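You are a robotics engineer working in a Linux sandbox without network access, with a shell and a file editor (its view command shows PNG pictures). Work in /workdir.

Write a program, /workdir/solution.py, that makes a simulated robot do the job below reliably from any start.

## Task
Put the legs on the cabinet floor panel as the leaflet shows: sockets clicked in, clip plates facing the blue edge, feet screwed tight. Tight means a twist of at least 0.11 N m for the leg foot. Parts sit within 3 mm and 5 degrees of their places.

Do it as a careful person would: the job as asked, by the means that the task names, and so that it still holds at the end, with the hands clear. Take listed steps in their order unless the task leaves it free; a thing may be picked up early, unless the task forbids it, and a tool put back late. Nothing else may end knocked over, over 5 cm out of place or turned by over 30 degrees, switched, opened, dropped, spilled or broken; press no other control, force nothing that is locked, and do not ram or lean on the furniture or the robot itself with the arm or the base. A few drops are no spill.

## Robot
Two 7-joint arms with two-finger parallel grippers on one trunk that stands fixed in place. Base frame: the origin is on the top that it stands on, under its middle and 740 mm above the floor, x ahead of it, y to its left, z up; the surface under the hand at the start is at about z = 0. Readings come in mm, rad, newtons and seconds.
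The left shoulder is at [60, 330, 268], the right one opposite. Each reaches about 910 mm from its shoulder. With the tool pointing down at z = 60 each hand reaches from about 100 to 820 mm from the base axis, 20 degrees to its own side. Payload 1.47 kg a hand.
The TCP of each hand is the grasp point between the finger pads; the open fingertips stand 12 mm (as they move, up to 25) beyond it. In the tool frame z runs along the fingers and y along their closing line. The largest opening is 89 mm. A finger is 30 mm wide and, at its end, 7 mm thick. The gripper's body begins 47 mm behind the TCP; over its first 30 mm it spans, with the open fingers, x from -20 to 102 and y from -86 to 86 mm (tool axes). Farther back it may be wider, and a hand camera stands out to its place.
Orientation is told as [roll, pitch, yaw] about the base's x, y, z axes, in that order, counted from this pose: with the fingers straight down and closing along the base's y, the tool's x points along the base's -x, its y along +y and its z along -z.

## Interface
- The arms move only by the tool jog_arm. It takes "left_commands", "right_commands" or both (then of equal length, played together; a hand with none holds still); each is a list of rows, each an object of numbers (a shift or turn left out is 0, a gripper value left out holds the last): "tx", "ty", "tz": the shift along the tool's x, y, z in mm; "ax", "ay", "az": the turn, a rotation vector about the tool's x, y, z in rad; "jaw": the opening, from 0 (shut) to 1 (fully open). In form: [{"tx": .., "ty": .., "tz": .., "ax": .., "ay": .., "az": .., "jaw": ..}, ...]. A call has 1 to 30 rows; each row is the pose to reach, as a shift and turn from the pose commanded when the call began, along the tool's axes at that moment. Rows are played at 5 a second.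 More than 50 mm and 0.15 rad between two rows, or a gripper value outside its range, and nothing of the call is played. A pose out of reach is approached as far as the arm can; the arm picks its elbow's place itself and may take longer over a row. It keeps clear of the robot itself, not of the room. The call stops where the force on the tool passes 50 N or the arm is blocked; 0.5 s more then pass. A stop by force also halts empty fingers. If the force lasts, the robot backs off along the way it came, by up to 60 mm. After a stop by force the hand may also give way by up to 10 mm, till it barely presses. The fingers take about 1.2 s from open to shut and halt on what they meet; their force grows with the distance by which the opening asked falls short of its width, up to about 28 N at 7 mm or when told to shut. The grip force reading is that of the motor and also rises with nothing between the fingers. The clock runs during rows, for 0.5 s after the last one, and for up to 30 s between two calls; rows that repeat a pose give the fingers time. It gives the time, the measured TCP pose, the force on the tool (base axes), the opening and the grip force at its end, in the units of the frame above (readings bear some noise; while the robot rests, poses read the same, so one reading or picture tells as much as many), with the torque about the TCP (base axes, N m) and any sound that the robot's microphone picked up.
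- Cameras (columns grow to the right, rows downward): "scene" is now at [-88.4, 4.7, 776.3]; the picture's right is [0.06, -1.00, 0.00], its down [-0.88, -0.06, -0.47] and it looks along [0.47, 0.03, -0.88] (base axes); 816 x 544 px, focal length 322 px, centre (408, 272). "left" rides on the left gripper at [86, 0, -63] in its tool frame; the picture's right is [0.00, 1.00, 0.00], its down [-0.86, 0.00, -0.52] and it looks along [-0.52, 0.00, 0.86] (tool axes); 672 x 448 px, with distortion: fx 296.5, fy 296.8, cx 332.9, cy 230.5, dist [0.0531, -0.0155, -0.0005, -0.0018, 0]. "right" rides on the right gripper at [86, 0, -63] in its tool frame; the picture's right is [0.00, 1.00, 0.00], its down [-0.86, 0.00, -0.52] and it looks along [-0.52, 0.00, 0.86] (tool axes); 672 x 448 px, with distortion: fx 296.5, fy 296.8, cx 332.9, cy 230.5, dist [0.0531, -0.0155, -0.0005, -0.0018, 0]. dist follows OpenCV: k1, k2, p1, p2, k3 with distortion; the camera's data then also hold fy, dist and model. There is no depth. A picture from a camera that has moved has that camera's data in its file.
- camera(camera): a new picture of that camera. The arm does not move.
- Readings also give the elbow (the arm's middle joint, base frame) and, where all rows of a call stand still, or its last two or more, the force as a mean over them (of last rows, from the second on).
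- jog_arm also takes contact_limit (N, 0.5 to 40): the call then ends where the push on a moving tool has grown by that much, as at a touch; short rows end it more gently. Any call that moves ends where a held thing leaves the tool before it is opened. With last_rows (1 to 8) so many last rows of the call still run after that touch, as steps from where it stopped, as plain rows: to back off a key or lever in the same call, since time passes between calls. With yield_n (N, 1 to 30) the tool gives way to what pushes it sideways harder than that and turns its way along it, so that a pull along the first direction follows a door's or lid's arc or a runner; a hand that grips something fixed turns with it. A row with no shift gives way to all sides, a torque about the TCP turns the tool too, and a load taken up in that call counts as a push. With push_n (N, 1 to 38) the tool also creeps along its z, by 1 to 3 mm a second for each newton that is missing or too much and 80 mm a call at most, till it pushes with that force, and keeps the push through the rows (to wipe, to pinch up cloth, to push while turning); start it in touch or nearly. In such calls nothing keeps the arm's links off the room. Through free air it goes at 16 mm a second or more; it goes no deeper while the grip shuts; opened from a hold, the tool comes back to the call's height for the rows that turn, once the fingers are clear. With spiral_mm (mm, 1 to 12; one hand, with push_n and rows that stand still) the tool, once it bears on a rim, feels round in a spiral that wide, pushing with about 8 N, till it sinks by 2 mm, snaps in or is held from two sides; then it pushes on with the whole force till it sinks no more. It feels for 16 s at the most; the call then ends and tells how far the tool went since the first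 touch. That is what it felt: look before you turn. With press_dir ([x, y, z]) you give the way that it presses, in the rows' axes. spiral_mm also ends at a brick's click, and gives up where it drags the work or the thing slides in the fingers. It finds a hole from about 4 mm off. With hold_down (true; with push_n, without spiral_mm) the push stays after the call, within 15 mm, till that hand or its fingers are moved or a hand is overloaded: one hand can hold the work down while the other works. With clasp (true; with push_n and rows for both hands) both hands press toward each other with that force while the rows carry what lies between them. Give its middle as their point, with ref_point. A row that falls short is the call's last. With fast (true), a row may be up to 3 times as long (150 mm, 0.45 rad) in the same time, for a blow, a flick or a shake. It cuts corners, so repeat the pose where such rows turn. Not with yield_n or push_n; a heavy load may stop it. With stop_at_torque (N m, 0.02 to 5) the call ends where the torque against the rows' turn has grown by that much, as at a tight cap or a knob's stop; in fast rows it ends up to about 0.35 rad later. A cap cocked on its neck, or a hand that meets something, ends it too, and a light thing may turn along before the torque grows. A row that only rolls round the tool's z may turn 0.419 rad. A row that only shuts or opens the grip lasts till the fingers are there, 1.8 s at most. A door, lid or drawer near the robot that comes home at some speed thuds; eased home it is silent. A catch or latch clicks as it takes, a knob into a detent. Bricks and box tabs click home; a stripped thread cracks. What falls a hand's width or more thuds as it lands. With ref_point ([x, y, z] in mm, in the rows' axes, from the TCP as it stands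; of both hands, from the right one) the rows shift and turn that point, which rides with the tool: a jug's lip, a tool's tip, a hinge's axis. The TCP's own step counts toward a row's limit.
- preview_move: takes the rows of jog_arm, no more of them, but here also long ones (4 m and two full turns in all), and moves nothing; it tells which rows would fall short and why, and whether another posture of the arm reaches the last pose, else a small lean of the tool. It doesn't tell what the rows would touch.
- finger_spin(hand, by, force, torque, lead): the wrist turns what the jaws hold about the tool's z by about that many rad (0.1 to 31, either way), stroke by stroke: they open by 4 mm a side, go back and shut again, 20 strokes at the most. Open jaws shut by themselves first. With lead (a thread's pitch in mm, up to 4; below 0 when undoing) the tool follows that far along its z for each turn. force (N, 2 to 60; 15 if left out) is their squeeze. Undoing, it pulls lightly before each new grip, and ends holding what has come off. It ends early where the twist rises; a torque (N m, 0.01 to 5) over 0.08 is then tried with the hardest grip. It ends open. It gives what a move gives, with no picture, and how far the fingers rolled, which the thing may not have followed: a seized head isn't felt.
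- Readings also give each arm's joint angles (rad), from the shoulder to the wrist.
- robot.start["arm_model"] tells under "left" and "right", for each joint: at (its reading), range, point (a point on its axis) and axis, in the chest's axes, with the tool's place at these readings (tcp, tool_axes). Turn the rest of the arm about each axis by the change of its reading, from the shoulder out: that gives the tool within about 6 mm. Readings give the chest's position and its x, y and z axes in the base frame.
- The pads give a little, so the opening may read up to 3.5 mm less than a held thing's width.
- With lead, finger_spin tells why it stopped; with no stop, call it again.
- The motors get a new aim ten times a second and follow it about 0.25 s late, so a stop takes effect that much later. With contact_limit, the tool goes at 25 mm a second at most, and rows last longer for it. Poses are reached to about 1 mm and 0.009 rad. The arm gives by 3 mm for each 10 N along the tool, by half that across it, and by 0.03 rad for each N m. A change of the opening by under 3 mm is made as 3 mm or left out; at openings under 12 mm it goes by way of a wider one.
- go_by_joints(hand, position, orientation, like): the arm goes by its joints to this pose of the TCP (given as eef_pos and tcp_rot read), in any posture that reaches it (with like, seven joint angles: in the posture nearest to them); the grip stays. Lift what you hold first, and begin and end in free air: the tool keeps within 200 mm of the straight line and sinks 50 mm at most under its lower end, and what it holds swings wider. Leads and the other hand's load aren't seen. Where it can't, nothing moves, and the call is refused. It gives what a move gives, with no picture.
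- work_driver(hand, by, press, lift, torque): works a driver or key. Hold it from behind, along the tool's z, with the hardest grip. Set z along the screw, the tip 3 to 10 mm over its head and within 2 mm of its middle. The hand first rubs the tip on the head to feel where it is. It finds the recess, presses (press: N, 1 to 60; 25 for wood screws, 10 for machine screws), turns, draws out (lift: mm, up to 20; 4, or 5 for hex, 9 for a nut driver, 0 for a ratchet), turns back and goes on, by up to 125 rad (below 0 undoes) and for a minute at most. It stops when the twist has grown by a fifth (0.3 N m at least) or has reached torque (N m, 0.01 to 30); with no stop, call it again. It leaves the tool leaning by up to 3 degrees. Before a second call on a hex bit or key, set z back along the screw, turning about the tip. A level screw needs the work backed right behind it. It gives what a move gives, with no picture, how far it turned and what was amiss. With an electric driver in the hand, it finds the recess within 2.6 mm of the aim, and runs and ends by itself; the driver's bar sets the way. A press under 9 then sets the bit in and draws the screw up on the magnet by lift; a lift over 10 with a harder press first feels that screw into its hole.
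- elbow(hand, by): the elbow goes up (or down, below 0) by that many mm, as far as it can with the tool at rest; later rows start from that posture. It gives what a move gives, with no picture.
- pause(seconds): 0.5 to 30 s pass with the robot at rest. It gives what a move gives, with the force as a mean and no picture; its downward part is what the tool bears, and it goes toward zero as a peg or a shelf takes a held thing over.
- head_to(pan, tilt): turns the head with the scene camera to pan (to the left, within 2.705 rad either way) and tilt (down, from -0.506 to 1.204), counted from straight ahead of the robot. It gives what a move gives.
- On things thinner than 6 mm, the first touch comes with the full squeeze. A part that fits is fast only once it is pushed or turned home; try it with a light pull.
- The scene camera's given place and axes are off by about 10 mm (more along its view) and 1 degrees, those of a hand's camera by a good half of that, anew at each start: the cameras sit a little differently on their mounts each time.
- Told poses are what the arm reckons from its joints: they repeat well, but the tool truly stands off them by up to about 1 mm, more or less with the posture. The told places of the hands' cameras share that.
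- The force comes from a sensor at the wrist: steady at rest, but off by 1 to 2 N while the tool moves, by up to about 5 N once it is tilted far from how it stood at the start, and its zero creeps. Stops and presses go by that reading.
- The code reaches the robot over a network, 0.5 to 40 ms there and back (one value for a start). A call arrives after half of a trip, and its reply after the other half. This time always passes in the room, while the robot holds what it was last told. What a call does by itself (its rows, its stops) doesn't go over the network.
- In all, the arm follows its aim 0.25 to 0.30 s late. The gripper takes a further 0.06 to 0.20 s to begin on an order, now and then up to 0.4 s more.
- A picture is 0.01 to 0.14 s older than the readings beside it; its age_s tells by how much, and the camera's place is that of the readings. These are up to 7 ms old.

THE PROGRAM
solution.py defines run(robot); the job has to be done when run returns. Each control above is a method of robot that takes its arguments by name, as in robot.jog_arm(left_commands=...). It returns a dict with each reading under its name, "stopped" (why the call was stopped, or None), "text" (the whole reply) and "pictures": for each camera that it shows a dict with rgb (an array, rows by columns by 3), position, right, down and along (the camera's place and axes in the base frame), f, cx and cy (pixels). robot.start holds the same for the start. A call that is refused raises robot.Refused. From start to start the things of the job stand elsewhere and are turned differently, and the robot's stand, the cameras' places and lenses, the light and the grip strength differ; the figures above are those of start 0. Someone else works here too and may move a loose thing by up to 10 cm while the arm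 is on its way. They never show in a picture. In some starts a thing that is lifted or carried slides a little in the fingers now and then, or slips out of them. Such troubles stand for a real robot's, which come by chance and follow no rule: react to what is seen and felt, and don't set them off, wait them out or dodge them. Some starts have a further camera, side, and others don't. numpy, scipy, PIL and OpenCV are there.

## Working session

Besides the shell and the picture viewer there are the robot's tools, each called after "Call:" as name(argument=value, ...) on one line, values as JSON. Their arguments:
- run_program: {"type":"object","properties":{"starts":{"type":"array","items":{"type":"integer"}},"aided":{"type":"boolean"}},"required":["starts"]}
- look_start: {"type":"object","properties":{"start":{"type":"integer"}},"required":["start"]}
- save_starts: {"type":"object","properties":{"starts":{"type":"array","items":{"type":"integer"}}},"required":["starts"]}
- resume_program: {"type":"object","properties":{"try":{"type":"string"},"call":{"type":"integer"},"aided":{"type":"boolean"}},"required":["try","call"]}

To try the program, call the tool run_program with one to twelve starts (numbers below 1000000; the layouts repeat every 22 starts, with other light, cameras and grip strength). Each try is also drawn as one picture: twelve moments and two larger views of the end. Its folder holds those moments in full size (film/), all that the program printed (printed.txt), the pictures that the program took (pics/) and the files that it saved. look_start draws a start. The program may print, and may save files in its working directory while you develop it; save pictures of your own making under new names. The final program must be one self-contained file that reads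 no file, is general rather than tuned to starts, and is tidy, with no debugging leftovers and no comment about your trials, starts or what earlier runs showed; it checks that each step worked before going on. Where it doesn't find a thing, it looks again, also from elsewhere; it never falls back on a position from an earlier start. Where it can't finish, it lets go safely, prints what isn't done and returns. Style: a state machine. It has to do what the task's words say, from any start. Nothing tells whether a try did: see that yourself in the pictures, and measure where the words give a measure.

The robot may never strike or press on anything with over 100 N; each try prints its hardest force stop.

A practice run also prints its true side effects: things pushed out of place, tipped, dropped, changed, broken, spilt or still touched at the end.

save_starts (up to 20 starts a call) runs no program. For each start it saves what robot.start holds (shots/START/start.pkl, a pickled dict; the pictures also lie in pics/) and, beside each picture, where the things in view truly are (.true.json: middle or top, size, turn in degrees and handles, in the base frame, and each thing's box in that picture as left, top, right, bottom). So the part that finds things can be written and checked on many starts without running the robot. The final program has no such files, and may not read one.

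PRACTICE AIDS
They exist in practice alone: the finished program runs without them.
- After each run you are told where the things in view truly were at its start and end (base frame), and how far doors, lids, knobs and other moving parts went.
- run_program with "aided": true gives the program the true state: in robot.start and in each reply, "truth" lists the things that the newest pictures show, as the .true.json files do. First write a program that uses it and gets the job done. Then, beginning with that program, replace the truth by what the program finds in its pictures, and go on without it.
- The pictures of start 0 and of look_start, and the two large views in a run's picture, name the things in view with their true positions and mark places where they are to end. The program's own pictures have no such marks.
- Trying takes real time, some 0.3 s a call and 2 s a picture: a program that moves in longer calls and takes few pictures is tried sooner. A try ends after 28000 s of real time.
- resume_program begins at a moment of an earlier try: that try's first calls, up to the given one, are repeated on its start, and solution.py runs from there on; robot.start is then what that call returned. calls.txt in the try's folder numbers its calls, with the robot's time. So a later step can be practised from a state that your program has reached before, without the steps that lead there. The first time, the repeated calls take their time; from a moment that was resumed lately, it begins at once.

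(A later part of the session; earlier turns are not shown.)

```bash
cd /workdir; cat src/j_job.py | head -420
```

```text
# ------------------------------------------------------------------------------------- the job

SURVEY_HEADINGS = np.array([35, -5, -45, -80]) * DEG
THREAD_LEAD = 3 / (2 * np.pi)    # per rad
STROKE_TWIST, TIGHT = 0.26, 0.18  # N m: the twist at which a stroke ends, and the least that counts as tight
SEATED = 4.0                     # how far above its place a part may seem to be
LIMITS = {"setback": 40, "survey": 3, "search": 12, "inspect": 40, "relay": 30, "shove": 8, "review": CLIP.count,
          "aim": 3, "trim": 3, "regrip": 3}


class Job:
    """The state machine: each state does its step and returns the next state."""

    def __init__(self, robot):
        readings = dict(robot.start)
        self.arms = [Arm(robot, hand, readings) for hand in HANDS]
        self.counts = Counter()
        self.views = []       # the pictures that the room is mapped from
        self.room = None
        self.openings = []    # hole, arm and lean for the places that are due next
        self.arm = None       # the arm at work
        self.part = None      # the part that it works on
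        self.grip = None
        self.hole = None      # where the part goes; None if it is only put down on the panel
        self.seat = None      # the part's place, as the last picture showed it
        self.home = None      # the tool's pose when it holds the part in that place
        self.seen = None      # the part's pose, as the last picture showed it

    def run(self):
        state = self.survey
        while state:
            try:
                state = state()
            except Setback as setback:
                print("Setback:", setback)
                state = self.recover if self.allows("setback") else self.finish
        steps = [f"{kind.name} {hole + 1}" for kind, hole in self.open_steps()]
        print("Not done: " + ", ".join(steps) if steps else "All parts are fitted.")

    # Bookkeeping

    def allows(self, what):
        self.counts[what] += 1
        return self.counts[what] <= LIMITS[what]

    def open_steps(self):
        done = [(part.kind, part.hole) for part in self.room.parts if part.done] if self.room else []
        return [(kind, hole) for kind in KINDS for hole in range(kind.count) if (kind, hole) not in done]

    def note_fitted(self):
        """List the part as being in its place, to be checked there."""
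        self.part = Part(self.part.kind, seat_pose(self.room, self.part.kind, self.hole), hole=self.hole)
        self.room.parts.append(self.part)

    # Shared moves

    def park(self, arm):
        if row_count(arm.pose(), parking(arm.hand)) > 0.5:
            arm.grip(FULL_OPENING)
            arm.travel(parking(arm.hand))

    def take_over(self, arm):
        for other in self.arms:
            if other is not arm:
                self.park(other)
        self.arm = arm

    def sweep(self, round_number):
        """Pictures of the whole table, in each round from other places."""
        views = []
        for arm in self.arms:
            for outward in SURVEY_HEADINGS + (0, 15, -15)[round_number % 3] * DEG:
                arm.fly(lookout(arm.hand, outward, 330 + 60 * (round_number % 2)))
                views.append(arm.look())
            arm.fly(parking(arm.hand))
            views.append(arm.look())
        return views

    def go_and_see(self, part, arms, offset=0.0):
        """Bring the camera of the first arm that can do so to a new view of the part; tells whether one could."""
        for arm in arms:
            pose = viewpoint(arm, part, offset)
            if pose is not None:
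                part.tried.append(pose)
                self.take_over(arm)
                arm.grip(FULL_OPENING)
                arm.travel(pose)
                return True
        return False

    def close_on(self, pose, distance, width):
        """From that far behind the pose, feel the way to it and close the fingers."""
        arm, above = self.arm, backed(pose, distance)
        arm.make_sure([pose] + lift_way(pose))
        arm.move(above)
        arm.align(np.zeros(3), above[:3, 3])
        arm.tare()
        if arm.feel(pose[:3, 2] * (pose[2, 3] - arm.pose()[2, 3]) / pose[2, 2], 4, 6):
            raise Setback(f"the fingers met something on their way to the {self.part.kind.name}")
        arm.arrive(pose, None)
        arm.grip(0)
        if not width - 5 < arm.opening() < width + 3:
            raise Setback(f"the fingers did not close on the {self.part.kind.name}")

    def take_load(self, pose):
        """The part, at this pose, is now in the fingers."""
        self.room.parts.remove(self.part)
        self.arm.load = Part(self.part.kind, inverse(self.arm.pose()) @ pose)
        self.arm.width = self.arm.opening()

    # Measuring

    def hidden(self, view, but=None):
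        mask = self.room.hidden(view, but)
        if self.arm.load:
            mask |= view.cover([apply(view.tool, piece) for piece in self.arm.load.pieces()], 5)
        return mask

    def look_around(self):
        view = self.arm.look()
        self.room.take_in(view, self.hidden(view))
        return view

    def measure_load(self, view):
        """Find how the part lies in the fingers now: as before, slid along its axis, or moved in any way."""
        load, looks = self.arm.load, [(view, view.fingers)]
        kind, pose = load.kind, view.tool @ load.pose
        pivot = view.tool @ frame((0, 0, 14), rot_y(np.arctan2(load.pose[0, 2], load.pose[2, 2])))
        twist = {LEG: 0.3, CLIP: 0.05}.get(kind, 0)
        spun = [pose @ frame(axes=rot_z(spin * DEG)) for spin in (range(0, 90, 18) if kind is LEG else (0,))]
        still = ranked(fit_part(looks, kind, guess, pivot, (0.5, 1, 0.4, 0, 0.004, twist), (6, 4, 2.5, 2.5))
                       for guess in spun)[0]
        pose = pose @ frame(axes=rot_z(yaw_of(inverse(pose) @ still.pose)))
        slid = fit_part(looks, kind, pose, pivot, (0.5, 1, 5, 0, 0.008, twist), (16, 8, 4, 2.5, 2.5))
        moved = fit_part(looks, kind, pose, pivot, (3, 1, 4, 0, 0.08, twist), (24, 16, 8, 4, 2.5))
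        fit = ranked([still, replace(slid, score=slid.score - 0.06), replace(moved, score=moved.score - 0.2)])[0]
        load.pose, load.score = inverse(view.tool) @ fit.pose, fit.score

    def measure_place(self, view):
        """The motion that takes the hole from where it is mapped to where this view shows it."""
        near = self.room.hole(self.hole)[:3, 3] + UP * PANEL_TOP
        return refit_panel(view, self.room.panel, near, self.hidden(view)) @ inverse(self.room.panel)

    def measure_fitted(self, view, motion, part):
        """Fit a part that is in its place, or has stuck on the way there."""
        kind, hidden = part.kind, self.hidden(view, part)
        spread = (0.8, 0.8, 2, 0.01, 0.01, 0.2) if kind is CLIP else (0.4, 0.4, 3, 0.01, 0.01, 0)
        fits = []
        for height in np.arange(0, kind.rim - kind.seat + 4, 7):
            for yaw in np.array([0, 15, -15, 30, -30] if kind is CLIP else [0]) * DEG:
                pose = motion @ part.pose @ frame(UP * height, rot_z(yaw))
                fits.append(fit_part([(view, hidden)], kind, pose, pose, spread))
                fits[-1].score -= 0.005 * height
        fit = ranked(fits)[0]
        if kind is SOCKET:
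            fit.pose = square_yaw(view, fit.pose, hidden)
        return fit

    # States: finding things

    def survey(self):
        """Find the panel, calibrate the cameras on it and list the parts."""
        if not self.allows("survey"):
            return self.finish
        for arm in self.arms:
            arm.move(shifted(arm.pose(), UP * max(0, 350 - arm.pose()[2, 3])))
            arm.fly(parking(arm.hand))
        self.views = self.sweep(self.counts["survey"] - 1)
        high = [view for view in self.views if view.axes[2, 2] < -0.95]
        panel, contrast = search_panel(high)
        panel, agreement = calibrate(high, panel)
        if contrast < 0.12 or agreement < 0.75:
            raise Setback("the panel was not found")
        self.map_room(face_blue_edge(high, panel))
        return self.calibrate_closely

    def map_room(self, panel):
        for view in self.views:
            view.refresh()
        self.room = Room(panel, find_leaflet(self.views, panel), find_table(self.views, panel))
        for view in self.views:
            self.room.take_in(view, self.room.hidden(view))
        for arm in self.arms:
            arm.room = self.room

    def calibrate_closely(self):
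        """Look at the panel from near by and from all sides, for an exact calibration."""
        for arm in self.arms:
            self.take_over(arm)
            for angle, back in ((0, 40), (90, 60), (135, 20), (-90, 60), (-135, 20)):
                pose = self.room.panel @ frame(axes=rot_z(angle * DEG)) @ frame((-back, 0, 200), tool_axes(0))
                if arm.gaps([pose], FULL_OPENING)[0] > WAY_MARGIN and arm.way_to(pose):
                    arm.travel(pose)
                    self.views.append(arm.look())
        self.map_room(calibrate(self.views, self.room.panel)[0])
        self.views = []
        return self.choose

    def search(self):
        """Look over the whole table again."""
        if not self.allows("search"):
            return self.finish
        for arm in self.arms:
            arm.barred = []
            self.park(arm)
        self.room.take_in_strays(self.sweep(self.counts["search"]))
        return self.choose

    def inspect(self):
        """Look at a doubtful thing from three sides, to find out what it is and how it lies."""
        if not self.allows("inspect"):
            return self.finish
        room, views = self.room, []
        thing = next(part for part in room.parts if part.doubtful)
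        target = Part(thing.kind, thing.pose)
        while len(views) < 3 and self.go_and_see(target, nearest_first(self.arms, thing), self.counts["inspect"]):
            views.append(self.arm.look())
        looks = [(view, room.explained(view, thing)) for view in views]
        room.parts.remove(thing)
        kinds = dict(self.open_steps()) if looks else ()
        fits = ranked(fit_fallen(looks, kind, thing.middle(), room.standing) for kind in kinds)
        if fits and fits[0].score > 0.45:
            part = replace(fits[0], tried=thing.tried)
            part.pose = levelled(part.kind, part.pose) if stands(part.pose) else part.pose
            room.parts = [old for old in room.parts if old not in room.overlapping(part)] + [part]
        return self.choose

    def choose(self):
        """Settle on the next part, the hand that takes it and the place where it goes."""
        steps = self.open_steps()
        if not steps:
            return self.review if self.allows("review") else self.finish
        if any(part.doubtful for part in self.room.parts):
            return self.inspect
        kind = steps[0][0]
        parts = sorted(self.room.loose(kind), key=lambda part: (part.pose[2, 3] < 10, -part.score))
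        standing = [part for part in parts if stands(part.pose)]
        able = {hole: servers(self.arms, kind, hole) for other, hole in steps if other is kind}
        self.openings = sorted(((hole, arm, lean) for hole in able for arm, lean in able[hole]),
                               key=lambda option: (len(able[option[0]]), option[1] is not self.arm,
                                                   option[1].distance(self.room.hole(option[0]))))
        if not self.openings:
            return self.search
        rightings = (righting_way(self.arms, part, kind.lies) for part in parts if part not in standing)
        way = (next(filter(None, rightings), None) or direct_way(self.openings, standing)
               or relay_way(self.arms, standing[::-1]))
        if not way:
            return self.shove
        if way[3] is None and not self.allows("relay"):
            return self.finish
        arm, self.part, self.grip, self.hole = way
        self.home = None
        for what in ("aim", "trim", "regrip"):
            self.counts[what] = 0
        self.take_over(arm)
        return self.pick

    # States: carrying

    def shove(self):
        """Push a part that cannot be gripped where it lies into the open."""
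        parts = self.room.loose(self.open_steps()[0][0])
        way = next(filter(None, (shoving_way(self.arms, part) for part in parts)), None)
        if not way or not self.allows("shove"):
            return self.search
        arm, self.part, pose, shift = way
        self.take_over(arm)
        arm.grip(0)
        arm.travel(backed(pose, HOVER))
        arm.make_sure([pose, shifted(pose, shift)])
        arm.tare()
        self.part.doubtful = True
        arm.feel(pose[:3, 2] * HOVER, 4, 4)
        if arm.pose()[2, 3] < pose[2, 3] + 6:
            arm.feel(shift + RUN_UP * unit(shift), 4, 6)
            pushed = flat_distance(arm.pose()[:3, 3], pose[:3, 3]) - RUN_UP
            self.part.pose, self.part.tried = shifted(self.part.pose, pushed * unit(shift)), []
        arm.move(backed(arm.pose(), HOVER))
        return self.choose

    def pick(self):
        """Look at the part from above and once more just before the fingers pass it, then lift it."""
        arm, part, grip = self.arm, self.part, self.grip
        arm.grip(grip.opening)
        arm.travel(backed(part.pose @ grip.pose, HOVER))
        part.tried.append(arm.pose())
        clear = clearing_distance(grip)
        for close in (False, True):
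            expected = part.pose
            view = arm.look() if close else self.look_around()
            listed = part in self.room.parts and part.kind is grip.kind
            fit = fit_resting(view, part.kind, part.pose, self.hidden(view, part))
            # In the hand's shadow a part takes on the colour of the wood; less is asked with each new attempt.
            part.doubtful = listed and fit.score < (0.2 if close else 0.35) / len(part.tried)
            if listed and fit.score > 0.35:
                # The turn of a standing leg is that of its tenon, which does not matter for the grip.
                standing_leg = part.kind is LEG and stands(expected)
                part.pose = frame(fit.pose[:3, 3], expected[:3, :3]) if standing_leg else fit.pose
            if not listed or part.doubtful or not grip_is_free(arm, part, grip, 0):
                arm.move(backed(expected @ grip.pose, HOVER))
                if close:
                    self.look_around()
                return self.choose
            if not close:
                arm.move(backed(part.pose @ grip.pose, clear))
        self.close_on(part.pose @ grip.pose, clear, grip.width)
        self.take_load(part.pose)
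        arm.load.pose[1, 3] = inverse(grip.pose)[1, 3]
        arm.go(lift_way(arm.pose()))
        self.measure_load(arm.look())
        return self.put_down if self.hole is None else self.aim

    def put_down(self):
        """Put the part down, as nearly upright as the grip allows, where it is easier to take."""
        arm = self.arm
        self.hole = self.home = None
        rest = best_rest(arm, self.arms, self.openings)
        if rest is None:
            return self.finish
        arm.travel(lift_way(rest @ inverse(arm.load.pose))[-1])
        self.measure_load(arm.look())
        home = rest @ inverse(arm.load.pose)
        arm.go(lift_way(home)[::-1][:-1])
        arm.tare()
        arm.feel(-UP * 18, 4, 4)
        arm.feel(-UP * 14, 1, 2.5)
        self.room.parts.append(Part(arm.load.kind, rest, seen_from=1000, doubtful=not stands(rest)))
        arm.release()
        arm.move(backed(arm.pose(), HOVER))
        return self.choose

    def aim(self):
        """Carry the part over its place and measure both in one picture."""
        arm, room, kind = self.arm, self.room, self.arm.load.kind
        angle = best_turn(arm, arm.load, self.hole)
        if angle is None or not self.allows("aim"):
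            return self.put_down
        self.seat = seat_pose(room, kind, self.hole) @ frame(axes=rot_z(angle))
        self.home = self.seat @ inverse(arm.load.pose)
        arm.travel(shifted(self.home, UP * (kind.rim - kind.seat + HOVER_AT_PLACE)))
        view = arm.look()
        self.measure_load(view)
        motion = self.measure_place(view)
        seat, held = motion @ self.seat, arm.pose() @ arm.load.pose
        if kind is LEG:
            socket = self.measure_fitted(view, motion, room.fitted(SOCKET, self.hole)).pose
            square = yaw_of(held) + wrap(yaw_of(socket) - yaw_of(held), QUARTER)
            seat = frame((*socket[:2, 3], seat[2, 3]), rot_z(square))
        elif kind is not CLIP:
            seat = frame(seat[:3, 3], rot_z(yaw_of(held)))
        self.seat, self.home = seat, seat @ inverse(arm.load.pose)
        return self.insert

    # States: fitting

    def insert(self):
        """Lower the part by feel; where it meets the rim, the torque tells which way to shift it."""
        arm, kind, held = self.arm, self.arm.load.kind, self.arm.load.pose
        rise = UP * (kind.rim - kind.seat + 4)
        lowest = lowest_level(arm, self.home)
        if kind is CLIP:
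            arm.move(shifted(self.home, rise + UP * 28))
            arm.feel(-UP * 28, 3, 3)
        else:
            arm.move(shifted(self.home, rise))
        for _ in range(6):
            arm.align(held[:3, 3], self.seat[:3, 3])
            arm.tare()
            arm.lower(lowest, 4 if kind in (SOCKET, FOOT) else 8 if kind is LEG else 2.5)
            if arm.pose()[2, 3] < max(lowest + 2.5, self.home[2, 3] + kind.slack):
                return {SOCKET: self.click, FOOT: self.start_thread}.get(kind, self.let_go)
            force, torque = arm.wrench()[:3], 1000 * arm.wrench()[3:]
            torque -= np.cross(arm.pose()[:3, :3] @ held[:3, 3], force)
            toward_contact = unit(np.cross(UP, torque))
            self.seat = shifted(self.seat, toward_contact if kind in (CLIP, FOOT) else -toward_contact)
            arm.nudge([UP * (self.home[2, 3] + rise[2] + 2 - arm.pose()[2, 3]) * share for share in (0.5, 1)])
            if kind is LEG and abs(torque[2]) > 20:
                self.seat = self.seat @ frame(axes=rot_z(2.5 * DEG * np.sign(torque[2])))
                arm.move(shifted(self.seat, rise) @ inverse(held))
        raise Setback(f"the {kind.name} did not go in")

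    def click(self):
        """Push the socket home, giving way sideways between the pushes."""
        arm = self.arm
        for push in (25, 32, 38, 38, 38):
            if "snap" not in arm.sounds:
                arm.nudge([0.1 * arm.wrench()[:3] * (1, 1, 0)])
                arm.play([row((0, 0, 0))] * 8, push_n=push, press_dir=(-UP @ arm.pose()[:3, :3]).tolist())
        if "snap" not in arm.sounds:
            arm.nudge([-UP, -2 * UP, -2 * UP])
        if "snap" not in arm.sounds:
            raise Setback("the socket did not click")
        return self.let_go

    def let_go(self):
        """Leave the part in its place."""
        arm = self.arm
        arm.unload()
        self.note_fitted()
        self.part.fast = "snap" in arm.sounds
        arm.release(10)
        arm.move(shifted(arm.pose(), UP * 90))
        return self.check

    def start_thread(self):
        """Leave the foot resting on its thread."""
        arm = self.arm
        arm.unload()
        self.note_fitted()
        self.seen = shifted(self.seat, UP * (arm.pose()[2, 3] - self.home[2, 3]))
        arm.release()
        return self.screw

    def screw(self):
        """Turn the foot down its thread, stroke by stroke and slowly at the end, till it is tight."""
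        arm, foot = self.arm, self.part
        axis, opening, held = self.seat[:3, 3], FOOT.width + 12, (inverse(self.home) @ self.seat)[:3, 3]
        height = self.seen[2, 3] - axis[2]

        def turned(angle, rise):
```

```bash
cd /workdir; sed -n 420,560p src/j_job.py; cat src/f_room.py
```

```text
        def turned(angle, rise):
            return frame(axis + UP * max(rise, 0), rot_z(angle)) @ frame(-axis) @ self.home

        def angle_now():
            return yaw_of(arm.pose() @ inverse(self.home))

        first, last = stroke_range(arm, turned, opening, self.hole)
        arm.move(turned(0, height))
        for _ in range(int(12 * np.pi / max(first - last, 0.5))):
            if arm.follow([turned(angle, height) for angle in (*np.arange(angle_now(), first, STROKE_STEP), first)]):
                raise Setback("the hand met something in turning back")
            arm.align(held, axis)
            arm.tare()
            arm.grip(0)
            if arm.opening() < FOOT.width - 5:
                raise Setback("the fingers did not close on the foot")
            start = angle_now()
            stroke = np.arange(start, last, -STROKE_STEP if height > 3 else -STROKE_STEP / 5)
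            arm.wind([turned(angle, height - (start - angle) * THREAD_LEAD) for angle in stroke], held, STROKE_TWIST)
            height -= (start - angle_now()) * THREAD_LEAD
            twist = arm.twist(held)
            arm.grip(opening)
            foot.fast = twist - arm.twist(held) > TIGHT
            if foot.fast:
                break
        arm.move(shifted(arm.pose(), UP * 90))
        return self.check

    def trim(self):
        """Turn a clip so that its plate faces the blue edge."""
        for arm in sorted(self.arms, key=lambda arm: arm is not self.arm):
            grip = turning_grip(arm, self.seen, self.seat)
            if grip is not None:
                self.take_over(arm)
                arm.grip(PLATE_WIDTH + 14)
                arm.travel(backed(self.seen @ grip, HOVER))
                self.close_on(self.seen @ grip, 28, PLATE_WIDTH)
                arm.follow(line(arm.pose(), self.seat @ grip, 2, 0.03) + [self.seat @ grip])
                arm.release()
                arm.move(backed(self.seat @ grip, HOVER))
                return self.check
        return self.regrip

    def regrip(self):
        """Take hold again of a part that has not gone home."""
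        if self.home is None or not self.allows("regrip"):
            return self.finish
        arm, kind = self.arm, self.part.kind
        pose = shifted(self.home, UP * (self.seen[2, 3] - self.seat[2, 3]))
        arm.grip(kind.width + 12)
        arm.travel(shifted(pose, UP * 70))
        if kind is FOOT:
            return self.screw
        self.close_on(pose, 60, kind.width)
        self.take_load(self.seen)
        arm.move(shifted(arm.pose(), UP * (kind.rim - kind.seat + 40)), 10)
        self.counts["aim"] = 0
        return self.aim

    def check(self):
        """See whether the part sits in its place."""
        part, view = self.part, self.arm.look()
        motion = self.measure_place(view)
        fit = self.measure_fitted(view, motion, part)
        self.seen, seat = fit.pose, motion @ part.pose
        if fit.score < (0.3 if part.kind is CLIP else 0.45):
            part.tried = part.tried or [view.tool]
            if len(part.tried) < 3 and self.go_and_see(part, [self.arm]):
                return self.check
            self.room.parts.remove(part)
            self.home = None
            return self.search
        if self.seen[2, 3] > seat[2, 3] + SEATED or part.kind in (SOCKET, FOOT) and not part.fast:
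            return self.regrip
        if part.kind is CLIP and abs(yaw_of(inverse(seat) @ self.seen)) > (2 + 0.8 * self.counts["trim"]) * DEG:
            self.seat = seat
            return self.trim if self.allows("trim") else self.finish
        if part.kind is SOCKET:
            part.pose = frame(part.pose[:3, 3], rot_z(yaw_of(self.seen)))
        part.done, self.home = True, None
        return self.choose

    def review(self):
        """Look at a clip once more at the end, as tightening the foot may have turned its leg."""
        self.hole = self.counts["review"] - 1
        self.part = self.room.fitted(CLIP, self.hole)
        self.part.tried, self.counts["trim"] = [], 1
        if not self.go_and_see(self.part, nearest_first(self.arms, self.part)):
            return self.choose
        self.part.done = False
        return self.check

    # States: setbacks and the end

    def recover(self):
        """Get the hand clear and find out how things stand."""
        arm = self.arm
        if arm is None:
            return self.survey
        lost = arm.load is not None and not arm.holds()
        if lost:
            arm.load = None
            if self.home is not None and flat_distance(arm.pose()[:3, 3], self.home[:3, 3]) < 50:
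                self.note_fitted()
        arm.unload()
        if not arm.load and arm.opening() > 5:
            arm.release()
        arm.withdraw()
        if self.views:
            return self.calibrate_closely
        if arm.load:
            return self.put_down if self.hole is None else self.aim
        arm.grip(FULL_OPENING)
        if self.part in self.room.parts and self.part.hole is not None and not self.part.done:
            return self.check
        if self.part in self.room.loose():
            self.part.doubtful = True
        return self.search if lost else self.choose

    def finish(self):
        """Set down whatever is still held and take the hands away."""
        for arm in self.arms:
            with suppress(Setback):
                if arm.holds():
                    arm.tare()
                    arm.lower(20, 3)
                    arm.release()
                    arm.move(backed(arm.pose(), HOVER))
            arm.load, arm.barred = None, []
            with suppress(Setback):
                if self.room:
                    self.park(arm)


def run(robot):
    Job(robot).run()
# ------------------------------------------------------------------------------------ the room

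SHOULDER = {"left": np.array([60.0, 330.0, 268.0]), "right": np.array([60.0, -330.0, 268.0])}
BESIDE_TABLE = 30     # the hand stays this close to the table unless it is above ROOM_HEIGHT
ROOM_HEIGHT = 290
MAST = [rings((54, 0), (54, 85)), block((-160, 72), (-27, 27), (80, 108)),
        np.vstack([circle(20, 108, 8) + (-6, 0, 0), circle(20, 700, 8) + (-185, 0, 0)])]
ARM_FEET = [piece + (*shoulder[:2], 0) for shoulder in SHOULDER.values()
            for piece in (rings((65, 0), (65, 14)), rings((48, 0), (48, 300)), block((-105, 0), (-28, 28), (10, 70)))]


def find_leaflet(views, panel):
    """Pose of the leaflet that stands behind the panel, or None."""
    along, back = np.linspace(-200, 200, 9), np.linspace(-85, 10, 4)
    paper = np.vstack([block((-94,), along, (5,)), block(back, (-206, 206), (0,))])
    wood = np.vstack([block((-102,), along, (0,)), block(back, (-215, 215), (0,))])
    places = block(np.arange(225, 330, 4), np.arange(-110, 111, 4), (0,))
    best = (0.3, None)
    for yaw in np.arange(-9, 9.1, 1.5) * DEG:
        shares = []
        for points in (paper, wood):
            total, seen = 0, 1e-3
            for view in views:
                pixels = view.project(apply(panel, places[:, None] + points @ rot_z(yaw).T))
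                total, seen = total + sample(view.wood, pixels) * view.shows(pixels), seen + view.shows(pixels)
            shares.append((total / seen).mean(1))
        scores = shares[1] - shares[0]
        if scores.max() > best[0]:
            best = (scores.max(), panel @ frame(places[scores.argmax()], rot_z(yaw)))
    return best[1]


def find_table(views, panel):
    """Corners of the rectangle of wood that the panel lies on."""
    grid = Grid((350, 0), 900, 6)
    total, seen = 0, 1e-3
    for view in views:
        value, shown = grid.read(view, view.wood, 0)
        shown *= np.linalg.norm(grid.points - view.centre, axis=-1) < 750
        total, seen = total + value * shown, seen + shown
    wood = cv2.morphologyEx((total > 0.6 * seen).astype(np.uint8), cv2.MORPH_OPEN, np.ones((7, 7), np.uint8))
    labels = cv2.connectedComponents(wood)[1]
    top = labels == labels.flat[np.linalg.norm(grid.points - panel[:3, 3], axis=-1).argmin()]
    return cv2.boxPoints(cv2.minAreaRect(grid.points[top][:, :2].astype(np.float32)))


class Room:
    """What is known of the table and of everything on it."""

    def __init__(self, panel, leaflet, table):
        self.panel, self.parts = panel, []
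        self.rim = ConvexHull(table).equations
        self.standing = MAST + ARM_FEET + [apply(panel, clamp) for clamp in CLAMPS]
        if leaflet is not None:
            self.standing.append(apply(leaflet, LEAFLET))
        board = apply(panel, block(*np.outer(PANEL_HALF, (-1, 1)), (0, PANEL_TOP)))
        self.fixed = [Solid(corners) for corners in self.standing + [board]]
        spots = Grid(table.mean(0), 900, 4).points.reshape(-1, 3)
        self.spots = spots[self.beyond_rim(spots) < -12]
        self.spots[:, 2] = self.level(self.spots)

    def beyond_rim(self, points):
        return (points[..., :2] @ self.rim[:, :2].T + self.rim[:, 2]).max(-1)

    def level(self, points):
        """Height of the surface under the points."""
        return PANEL_TOP * (np.abs(apply(inverse(self.panel), points)[..., :2]) < PANEL_HALF).all(-1)

    def gaps(self, points, skip=()):
        """Distances of the points from everything but the arms and the parts to skip."""
        beside_table = np.maximum(BESIDE_TABLE - self.beyond_rim(points), points[..., 2] - ROOM_HEIGHT)
        return np.min([points[..., 2], beside_table] + [solid.gaps(points) for solid in self.fixed]
                      + [part.gaps(points) for part in self.parts if part not in skip], 0)

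    def in_sight(self, point, eye):
        """Whether no fixed thing stands between the two."""
        return all(solid.gaps(np.linspace(point, eye, 16)[2:]).min() > 8 for solid in self.fixed)

    def canopy(self):
        """The height to keep above on the way, as a loose thing may have been moved."""
        return (LEG.height if self.loose(LEG) else FOOT.height + PANEL_TOP) - 10

    def hole(self, index):
        return self.panel @ frame((*HOLES[index], 0))

    def fitted(self, kind, hole):
        return next((part for part in self.parts if part.kind is kind and part.hole == hole), None)

    def stack(self, hole):
        return [part for part in self.parts if part.hole == hole]

    def hidden(self, view, but=None):
        """Mask of the fingers, the fitted parts, the mast and, unless one part is looked at, all fixed things."""
        pieces = list(MAST if but else self.standing)
        for part in (part for part in self.parts if part.hole is not None and part is not but):
            # A clip is hidden only by what stands above it.
            level = CLIP.seat + CLIP.height if but and but.kind is CLIP and but.hole == part.hole else 0
            pieces += [np.maximum(piece, (-np.inf, -np.inf, level)) for piece in part.pieces()
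                       if piece[:, 2].max() > level]
        return view.fingers | view.cover(pieces, 3)

    def loose(self, kind=None):
        return [part for part in self.parts if part.hole is None and kind in (None, part.kind)]

    def explained(self, view, but=None):
        """Like hidden, but with the loose parts that are surely known."""
        known = [piece for part in self.loose() if not part.doubtful for piece in part.pieces()]
        return self.hidden(view, but) | view.cover(known, 4)

    def overlapping(self, part):
        """The loose parts that are listed where this one is."""
        return [old for old in self.loose() if old.gaps(np.r_[part.middle()[:2], old.middle()[2]][None])[0] < 10
                or part.gaps(np.r_[old.middle()[:2], part.middle()[2]][None])[0] < 10]

    def take_in(self, view, hidden):
        """Bring the list of loose parts up to date with a view."""
        sight = 1.7 * view.centre[2]
        spots = self.spots[np.linalg.norm(self.spots - view.centre, axis=1) < sight]
        found = find_parts(view, spots[view.shows(view.project(spots), view.fingers * 0)], hidden)
        found = [part for part in found if self.beyond_rim(part.middle()) < -10]
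        for part in self.loose():
            pixels = view.project(apply(part.pose, part.kind.inner))
            shown = view.shows(pixels, hidden)
            near = np.linalg.norm(part.middle() - view.centre) < sight
            if near and shown.mean() > 0.7 and sample(view.wood, pixels[shown]).mean() > 0.6:
                self.parts.remove(part)
        for part in found:
            old = next(iter(self.overlapping(part)), None)
            if old is None:
                self.parts.append(part)
            elif stands(old.pose) and not old.doubtful:
                moved = part.score > 0.75 and part.kind is old.kind and flat_distance(old.middle(), part.middle()) > 8
                if moved or part.score / part.seen_from > old.score / old.seen_from:
                    vars(old).update(vars(part), tried=old.tried)

    def take_in_strays(self, views):
        """List, as doubtful, whatever these views show that has not been listed."""
        known = list(self.parts)
        for view in views:
            self.take_in(view, self.hidden(view))
        for part in self.parts:
            part.doubtful |= part not in known
        looks = [(view, self.explained(view)) for view in views]
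        for lump in find_lumps(looks, self.spots[self.beyond_rim(self.spots) < -22]):
            stray = Part(SOCKET, frame(lump), doubtful=True)
            if not any(part.doubtful for part in self.overlapping(stray)):
                self.parts.append(stray)
```

```bash
cd /workdir; cat src/i_plan.py
```

```text
# --------------------------------------------------------------------------- grips and places

HOVER = 100.0         # how far behind its grip the hand first looks at a part
HOVER_AT_PLACE = 75.0
PLATE_WIDTH = 50.0
STROKE_STEP = 7.5 * DEG
SHOVES = (40, 80, 130, 190, 260)    # how far a part may be pushed
RUN_UP = 10.0
CAMERA = np.array([86.0, 0, -63])    # in the tool frame
SIDES = np.array([0, 45, -45, 90, -90, 135, -135, 180]) * DEG
LEANS = np.array([0, 20, -20, 30, -30, 40, -40]) * DEG
SPINS = np.stack([rot_z(angle) for angle in np.arange(0, 360, 5) * DEG])
# Spots for putting a part down, in the panel's frame and from its middle outward.
RESTS = sorted(np.vstack([block((0, -40, 35, -85), (0, -45, 45, -80, 80), (PANEL_TOP,)),
                          block((0, -80, 80), (-300, 300, -380, 380), (0,))]), key=np.linalg.norm)


@dataclass
class Grip:
    """A way of gripping a part; the pose is the tool's, in the part's frame."""
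    kind: Kind
    pose: np.ndarray
    width: float
    lean: float
    drawback: float = 0.0
    opening: float = 0.0
    room: float = 0.0

    def load(self):
        """The part as it lies in the fingers."""
        return Part(self.kind, inverse(self.pose))


def backed(pose, distance):
    return pose @ frame((0, 0, -distance))


def grip_from_above(kind, closing, lean=0.0, middle=0.0, width=None):
    """The two grips that close along this heading, around a point that far from the part's axis."""
    width = width or kind.width
    tips = max(kind.tips, (17.5 if kind is SOCKET else 3.5) + 15 * abs(np.sin(lean)))
    place = rot_z(closing) @ (middle, 0, tips)
    drawback = 8 * abs(lean) + 3 * (width != kind.width) + (15 * abs(np.cos(closing)) if width == CLIP.width else 0)
    poses = [backed(frame(place, tool_axes(closing + side, lean)), finger_reach(width)) for side in (QUARTER, -QUARTER)]
    return [Grip(kind, pose, width, lean, drawback) for pose in poses]


def grips_across(kind, leans):
    """Grips across an upright part, with which it can be set into its place."""
    closings = QUARTER + np.arange(-16, 17, 8) * DEG if kind is CLIP else np.arange(0, 180, 10) * DEG
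    return [grip for closing in closings for lean in leans for grip in grip_from_above(kind, closing, lean)]


def any_grips(kind):
    """All grips on an upright part; a clip can also be taken lengthwise, or by its wall with one finger inside."""
    ways = grips_across(kind, LEANS)
    if kind is CLIP:
        ways += [grip for lean in LEANS for grip in grip_from_above(kind, 0, lean, 7, 56)]
        walls = [(0, 24, 22)] + [(side * angle * DEG, 18.6, 11) for side in (1, -1) for angle in (70, 80, 90)]
        ways += [grip for closing, middle, width in walls for grip in grip_from_above(kind, closing, 0, middle, width)]
    return ways


def grips_around(part):
    """Grips on a part that lies in any way: the fingers close level and lean as far as they can."""
    grips = []
    for closing, middle, width in part.kind.holds:
        closing = part.pose[:3, :3] @ closing
        down = unit(closing * closing[2] - UP)
        for side in (closing, -closing) if abs(closing[2]) < 0.2 else ():
            for lean in np.arange(-60, 51, 10) * DEG:
                centre = frame(apply(part.pose, middle), np.stack([np.cross(side, down), side, down], 1) @ rot_y(-lean))
                for tips in ((0, 0, 12), (7, 0, 6), (-7, 0, 6)):
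                    pose = inverse(part.pose) @ backed(centre @ frame(tips), finger_reach(width))
                    x, y, z = apply(inverse(pose), part.kind.corners).T
                    if np.abs(y[(np.abs(x) < 17) & (z < finger_reach(width) + 2)]).max(initial=0) < width / 2 + 1.5:
                        off_centre = abs(tips[0]) / 2 + abs(middle[2] - part.kind.height / 2) / 10
                        grips.append(Grip(part.kind, pose, width, lean, 5 * lean ** 2 + off_centre))
    return grips


def awkwardness(arm, pose):
    """A cost for the turn of the camera toward the arm's own shoulder."""
    angle = abs(wrap(yaw_of(pose) - heading(pose[:3, 3] - SHOULDER[arm.hand])))
    return 1.5 * angle + 40 * max(angle - 150 * DEG, 0)


def nearest_first(arms, part):
    return sorted(arms, key=lambda arm: arm.distance(part.pose))


def way_through(stops):
    return [pose for start, goal in zip(stops, stops[1:]) for pose in line(start, goal, 20)]


def lift_way(pose):
    raised = shifted(pose, UP * 25)
    return line(pose, raised, 13) + line(raised, backed(raised, HOVER - 25), 25)


def clearing_distance(grip):
    """How far behind the grip the part still lies ahead of the open fingertips."""
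    return finger_reach(grip.opening) + 10 - apply(inverse(grip.pose), grip.kind.corners)[:, 2].min()


def grip_is_free(arm, part, grip, least=1.5):
    """Whether there is room for the grip and the lift; the load may brush what it already lies against."""
    pose, corners = part.pose @ grip.pose, apply(part.pose, part.kind.corners)
    if arm.gaps([pose] + line(pose, backed(pose, HOVER), 20), grip.opening, [part]).min() < least:
        return False
    touching = [other for other in arm.room.parts if other.gaps(corners).min() < 3]
    return arm.gaps(lift_way(pose)[1:], grip.width, touching, grip.load()).min() > least


def grip_is_reached(arm, part, grip):
    """Whether the arm has a way to the grip, and away from it with its load."""
    pose = part.pose @ grip.pose
    return (arm.route(parking(arm.hand), backed(pose, HOVER), grip.opening)
            and arm.route(lift_way(pose)[-1], parking(arm.hand), grip.width, grip.load()))


def best_grip(arm, part, ways, suits=lambda grip: True):
    """Of these grips, the one with the most room around it that the arm can make and that suits, or None."""
    if arm.distance(part.pose) > 850:
        return None
    options = []
    for width in {grip.width for grip in ways}:
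        alike = [grip for grip in ways if grip.width == width]
        for slack in (14, 7):
            gaps = arm.hand_gaps([part.pose @ grip.pose for grip in alike], width + slack, [part])
            options += [replace(grip, opening=width + slack, room=min(gap, 10) + slack / 2)
                        for grip, gap in zip(alike, gaps) if gap > 1.5]
    options.sort(key=lambda grip: awkwardness(arm, part.pose @ grip.pose) + grip.drawback - grip.room
                 + 20 * part.was_tried(backed(part.pose @ grip.pose, HOVER)))
    return next((grip for grip in options if posture(arm.hand, part.pose @ grip.pose) is not None
                 and grip_is_free(arm, part, grip) and suits(grip) and grip_is_reached(arm, part, grip)), None)


def viewpoint(arm, part, offset):
    """A pose from which the arm sees the part from a new side, or None; a fitted clip is not seen from behind."""
    sides = yaw_of(part.pose) + offset + SIDES[:5 if part.kind is CLIP and part.hole is not None else None]
    poses = []
    for distance in (140, 210):
        for lean in np.array([15, 0, 30, -20, -35]) * DEG:
            around = [backed(frame(part.middle(), tool_axes(side, lean)), distance) for side in sides]
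            poses += sorted(around, key=lambda pose: awkwardness(arm, pose))
    return next((pose for pose in poses if not part.was_tried(pose)
                 and arm.room.in_sight(part.middle(), apply(pose, CAMERA))
                 and arm.gaps([pose], FULL_OPENING)[0] > FLIGHT_GAP
                 and arm.route(parking(arm.hand), pose, FULL_OPENING)), None)


def seat_pose(room, kind, hole):
    """Where a part belongs; a leg lies square with its socket and a clip's plate faces the blue edge."""
    if kind is LEG:
        return shifted(room.fitted(SOCKET, hole).pose, UP * (LEG.seat - SOCKET.seat))
    return room.hole(hole) @ frame(UP * kind.seat, rot_z(np.pi))


def best_turn(arm, load, hole):
    """The turn about its axis with which the arm can best set the load into its place, or None."""
    kind, room = load.kind, arm.room
    swings = np.array([0, 18, -18] if kind is FOOT else [0]) * DEG
    options = []
    for angle in {CLIP: [0.0], FOOT: np.arange(24) * 15 * DEG}.get(kind, np.arange(4) * QUARTER):
        home, *turned = (seat_pose(room, kind, hole) @ frame(axes=rot_z(angle + swing)) @ inverse(load.pose)
                         for swing in swings)
        way = line(home, shifted(home, UP * (kind.rim - kind.seat + HOVER_AT_PLACE)), 30)
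        gap = arm.gaps([*turned, home, *way], kind.width + 12, room.stack(hole)).min()
        if gap > 3:
            off_panel = flat_distance(apply(home, CAMERA * (1, 1, 0)), room.panel[:3, 3])
            options.append((awkwardness(arm, home) + off_panel / 15 - min(gap, 25), angle))
    return min(options)[1] if options else None


def servers(arms, kind, hole):
    """The arms that can set a part into this place, each with its lean; upright hands if there are any."""
    for lean in (0, 30 * DEG, 40 * DEG, 20 * DEG):
        closings = np.array([90, 74, 106] if kind is CLIP else [0, 30, 60]) * DEG
        loads = [grip.load() for closing in closings for grip in grip_from_above(kind, closing, lean)]
        able = [(arm, lean) for arm in arms if any(best_turn(arm, load, hole) is not None for load in loads)]
        if able:
            return able
    return []


def direct_way(openings, parts):
    """The first way of taking one of the parts straight to a place: arm, part, grip and hole; or None."""
    for hole, arm, lean in openings:
        for part in parts:
            grip = best_grip(arm, part, grips_across(part.kind, [lean]),
                             lambda grip: best_turn(arm, grip.load(), hole) is not None)
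            if grip:
                return arm, part, grip, hole
    return None


def relay_way(arms, parts):
    """The first way of taking one of the parts at all, to put it down where it is easier to take; or None."""
    for part in parts:
        for arm in nearest_first(arms, part):
            grip = best_grip(arm, part, any_grips(part.kind))
            if grip:
                return arm, part, grip, None
    return None


def lowest_level(arm, home):
    """How low the TCP may go in setting the load into its place; with a clip, the leg may meet the palm first."""
    poses = [shifted(home, UP * rise) for rise in range(-2, 30)]
    free = arm.hand_gaps(poses, arm.opening()) > 0.5 if arm.load.kind is CLIP else [True]
    return poses[np.argmax(free)][2, 3]


def stroke_range(arm, turned, opening, hole):
    """The angles between which the hand can turn about a leg; turned(angle, rise) gives its pose."""
    def limit(step):
        angle = 0.0
        while abs(angle) < 150 * DEG and arm.gaps([turned(angle, 10), turned(angle + step, 0)], opening,
                                                  arm.room.stack(hole)).min() > 2:
            angle += step
        return angle

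    first, last = limit(STROKE_STEP), limit(-STROKE_STEP)
    first = min(first, max(90 * DEG, last + 180 * DEG))
    return first, max(last, first - 180 * DEG)


def turning_grip(arm, clip, seat):
    """The tool's pose, in a fitted clip's frame, for turning it into its seat; or None.

    The fingers take the ends of the plate from the front, or else the ring from behind."""
    for lean in np.array([0, 10, 20, 30, 40, -30, -40, -50]) * DEG:
        for side in (1, -1):
            tips = (42 - 15 * lean if lean >= 0 else 0, 0, 6 + 15 * abs(np.sin(lean)) if lean >= 0 else 11)
            grip = backed(frame(tips, tool_axes(QUARTER * (1 - side), side * lean)), finger_reach(PLATE_WIDTH))
            stops = [backed(clip @ grip, HOVER), clip @ grip, seat @ grip, backed(seat @ grip, HOVER)]
            clips = [part for part in arm.room.parts if part.kind is CLIP]
            if arm.gaps(way_through(stops), PLATE_WIDTH + 14, clips).min() > 1:
                return grip
    return None


def laid_axes(load, width, lie):
    """The load's axes when it is laid down in this way, or None if the hand would be in the way."""
    options = lie @ SPINS[:1 if load.kind is CLIP else None]
    ups = options[:, 2] @ load.pose[:3, :3].T
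    axes = options[np.argmin(ups[:, 2] + np.abs(ups[:, 1]))]
    home = load.kind.resting(axes, np.zeros(3)) @ inverse(load.pose)
    spheres = placed(home, hand_balls(width + 16))
    return axes if home[2, 2] < -0.4 and (spheres[:, 2] - spheres[:, 3]).min() > 2.5 else None


def free_rests(arm, load, width, lie):
    """Poses, on the panel or beside it, in which the arm can lay its load down in this way."""
    room, kind, axes = arm.room, load.kind, laid_axes(load, width, lie)
    space = 50 if stands(lie) else 70
    for spot in apply(room.panel, RESTS) if axes is not None else ():
        if room.beyond_rim(spot) > -60 or room.gaps(spot[None] + UP * 80)[0] < space or any(
                part.gaps(spot[None] + UP * 10)[0] < space for part in room.parts):
            continue
        rests = [kind.resting(rot_z(angle) @ axes, spot) for angle in np.arange(0, 360, 15) * DEG]
        ways = ([rest @ inverse(load.pose)] + lift_way(rest @ inverse(load.pose))
                for rest in sorted(rests, key=lambda rest: awkwardness(arm, rest @ inverse(load.pose))))
        free = (way[0] @ load.pose for way in ways if arm.gaps(way, width + 16).min() > 2
                and arm.route(parking(arm.hand), way[-1], width, load))
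        yield from islice(free, 1 if kind is not CLIP and abs(lie[2, 2]) > 0.9 else None)


def righting_way(arms, part, lies):
    """A way of taking a fallen part so that it can be laid down in the first of these lies possible; or None."""
    grips = grips_around(part)
    for lie in lies:
        laid = [(grip, laid_axes(grip.load(), grip.width, lie)) for grip in grips]
        ways = [replace(grip, drawback=grip.drawback + 10 * (axes @ grip.pose[:3, 2])[2])
                for grip, axes in laid if axes is not None]
        for arm in nearest_first(arms, part):
            grip = best_grip(arm, part, ways,
                             lambda grip: next(free_rests(arm, grip.load(), grip.width, lie), None) is not None)
            if grip:
                return arm, part, grip, None
    return None


def opening_shifts(room, part):
    """The shifts by which the part can be moved to where it has more room, the best first."""
    corners = apply(part.pose, part.kind.corners)
    raised = corners * (1, 1, 0) + UP * (corners[:, 2].min() + 60)

    def merit(shift):
        way = flat_distance(part.middle() + shift, OPEN_SPOT) + np.linalg.norm(shift)
        return room.gaps(raised + shift, [part]).min() - way / 30

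    def is_free(shift):
        gaps = room.gaps(corners + UP * 4 + np.linspace(0 * shift, shift, 9)[:, None], [part]).min(1)
        return gaps.min() > gaps[0] - 1.5 and room.beyond_rim(part.middle() + shift) < -60

    shifts = np.vstack([circle(length, 0, 24) for length in SHOVES]) @ room.panel[:3, :3].T
    return sorted((shift for shift in shifts if merit(shift) > merit(0 * shift) - 3 and is_free(shift)),
                  key=merit, reverse=True)


def shoving_poses(arm, part, ahead):
    """Poses of the shut fingers just behind a part, or inside the ring of a standing clip."""
    corners = apply(part.pose, part.kind.corners)
    low, high = corners[:, 2].min(), corners[:, 2].max()
    spot = (part.middle() - (((part.middle() - corners) @ ahead).max() + 2 * RUN_UP) * ahead)[:2]
    behind, inside = [], []
    for lean in LEANS:
        raised = 15 * abs(np.sin(lean))
        for axes in (tool_axes(heading(ahead) + side, lean) for side in SIDES):
            behind += [backed(frame((*spot, height + raised), axes), finger_reach(0))
                       for height in (low + 6, PANEL_TOP + 3.5) if height < high - 10]
            if part.kind is CLIP and stands(part.pose) and axes[:, 2] @ ahead < 0.1:
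                through = frame(apply(part.pose, UP * 28), axes)
                inside.append(backed(through, finger_reach(0) - (16 - raised) / np.cos(lean)))
    return [pose for poses, skip in ((inside, [part]), (behind, [])) if poses
            for pose in compress(poses, arm.hand_gaps(poses, 0, skip) > 2)]


def shoving_way(arms, part):
    """A way of moving a part into the open with shut fingers: arm, part, first pose and shift; or None."""
    for shift in opening_shifts(arms[0].room, part):
        for pose in shoving_poses(arms[0], part, unit(shift)):
            end = shifted(pose, shift + RUN_UP * unit(shift))
            stops = [backed(pose, HOVER), pose, end, backed(end, HOVER)]
            for arm in nearest_first(arms, part):
                if (arm.gaps(way_through(stops), 0, [part]).min() > 1
                        and all(arm.route(parking(arm.hand), stop, 0) for stop in stops[::3])):
                    return arm, part, pose, shift
    return None


def best_rest(arm, arms, openings):
    """The most upright pose in which the arm can put its load down, if possible to be taken on from there; or None."""
    kind = arm.load.kind
    for index, lie in enumerate(kind.lies):
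        first = None
        for rest in islice(free_rests(arm, arm.load, arm.width, lie), 60):
            first = rest if first is None else first
            rolled = (Part(kind, frame(rest[:3, 3], rot_z(angle * DEG) @ rest[:3, :3])) for angle in (-12, 12))
            if (direct_way(openings, [Part(kind, levelled(kind, rest))]) if lie[2, 2] > 0.9
                    else all(righting_way(arms, part, kind.lies[:min(index, 3)]) for part in rolled)):
                return rest
        if first is not None:
            return first
    return None
```

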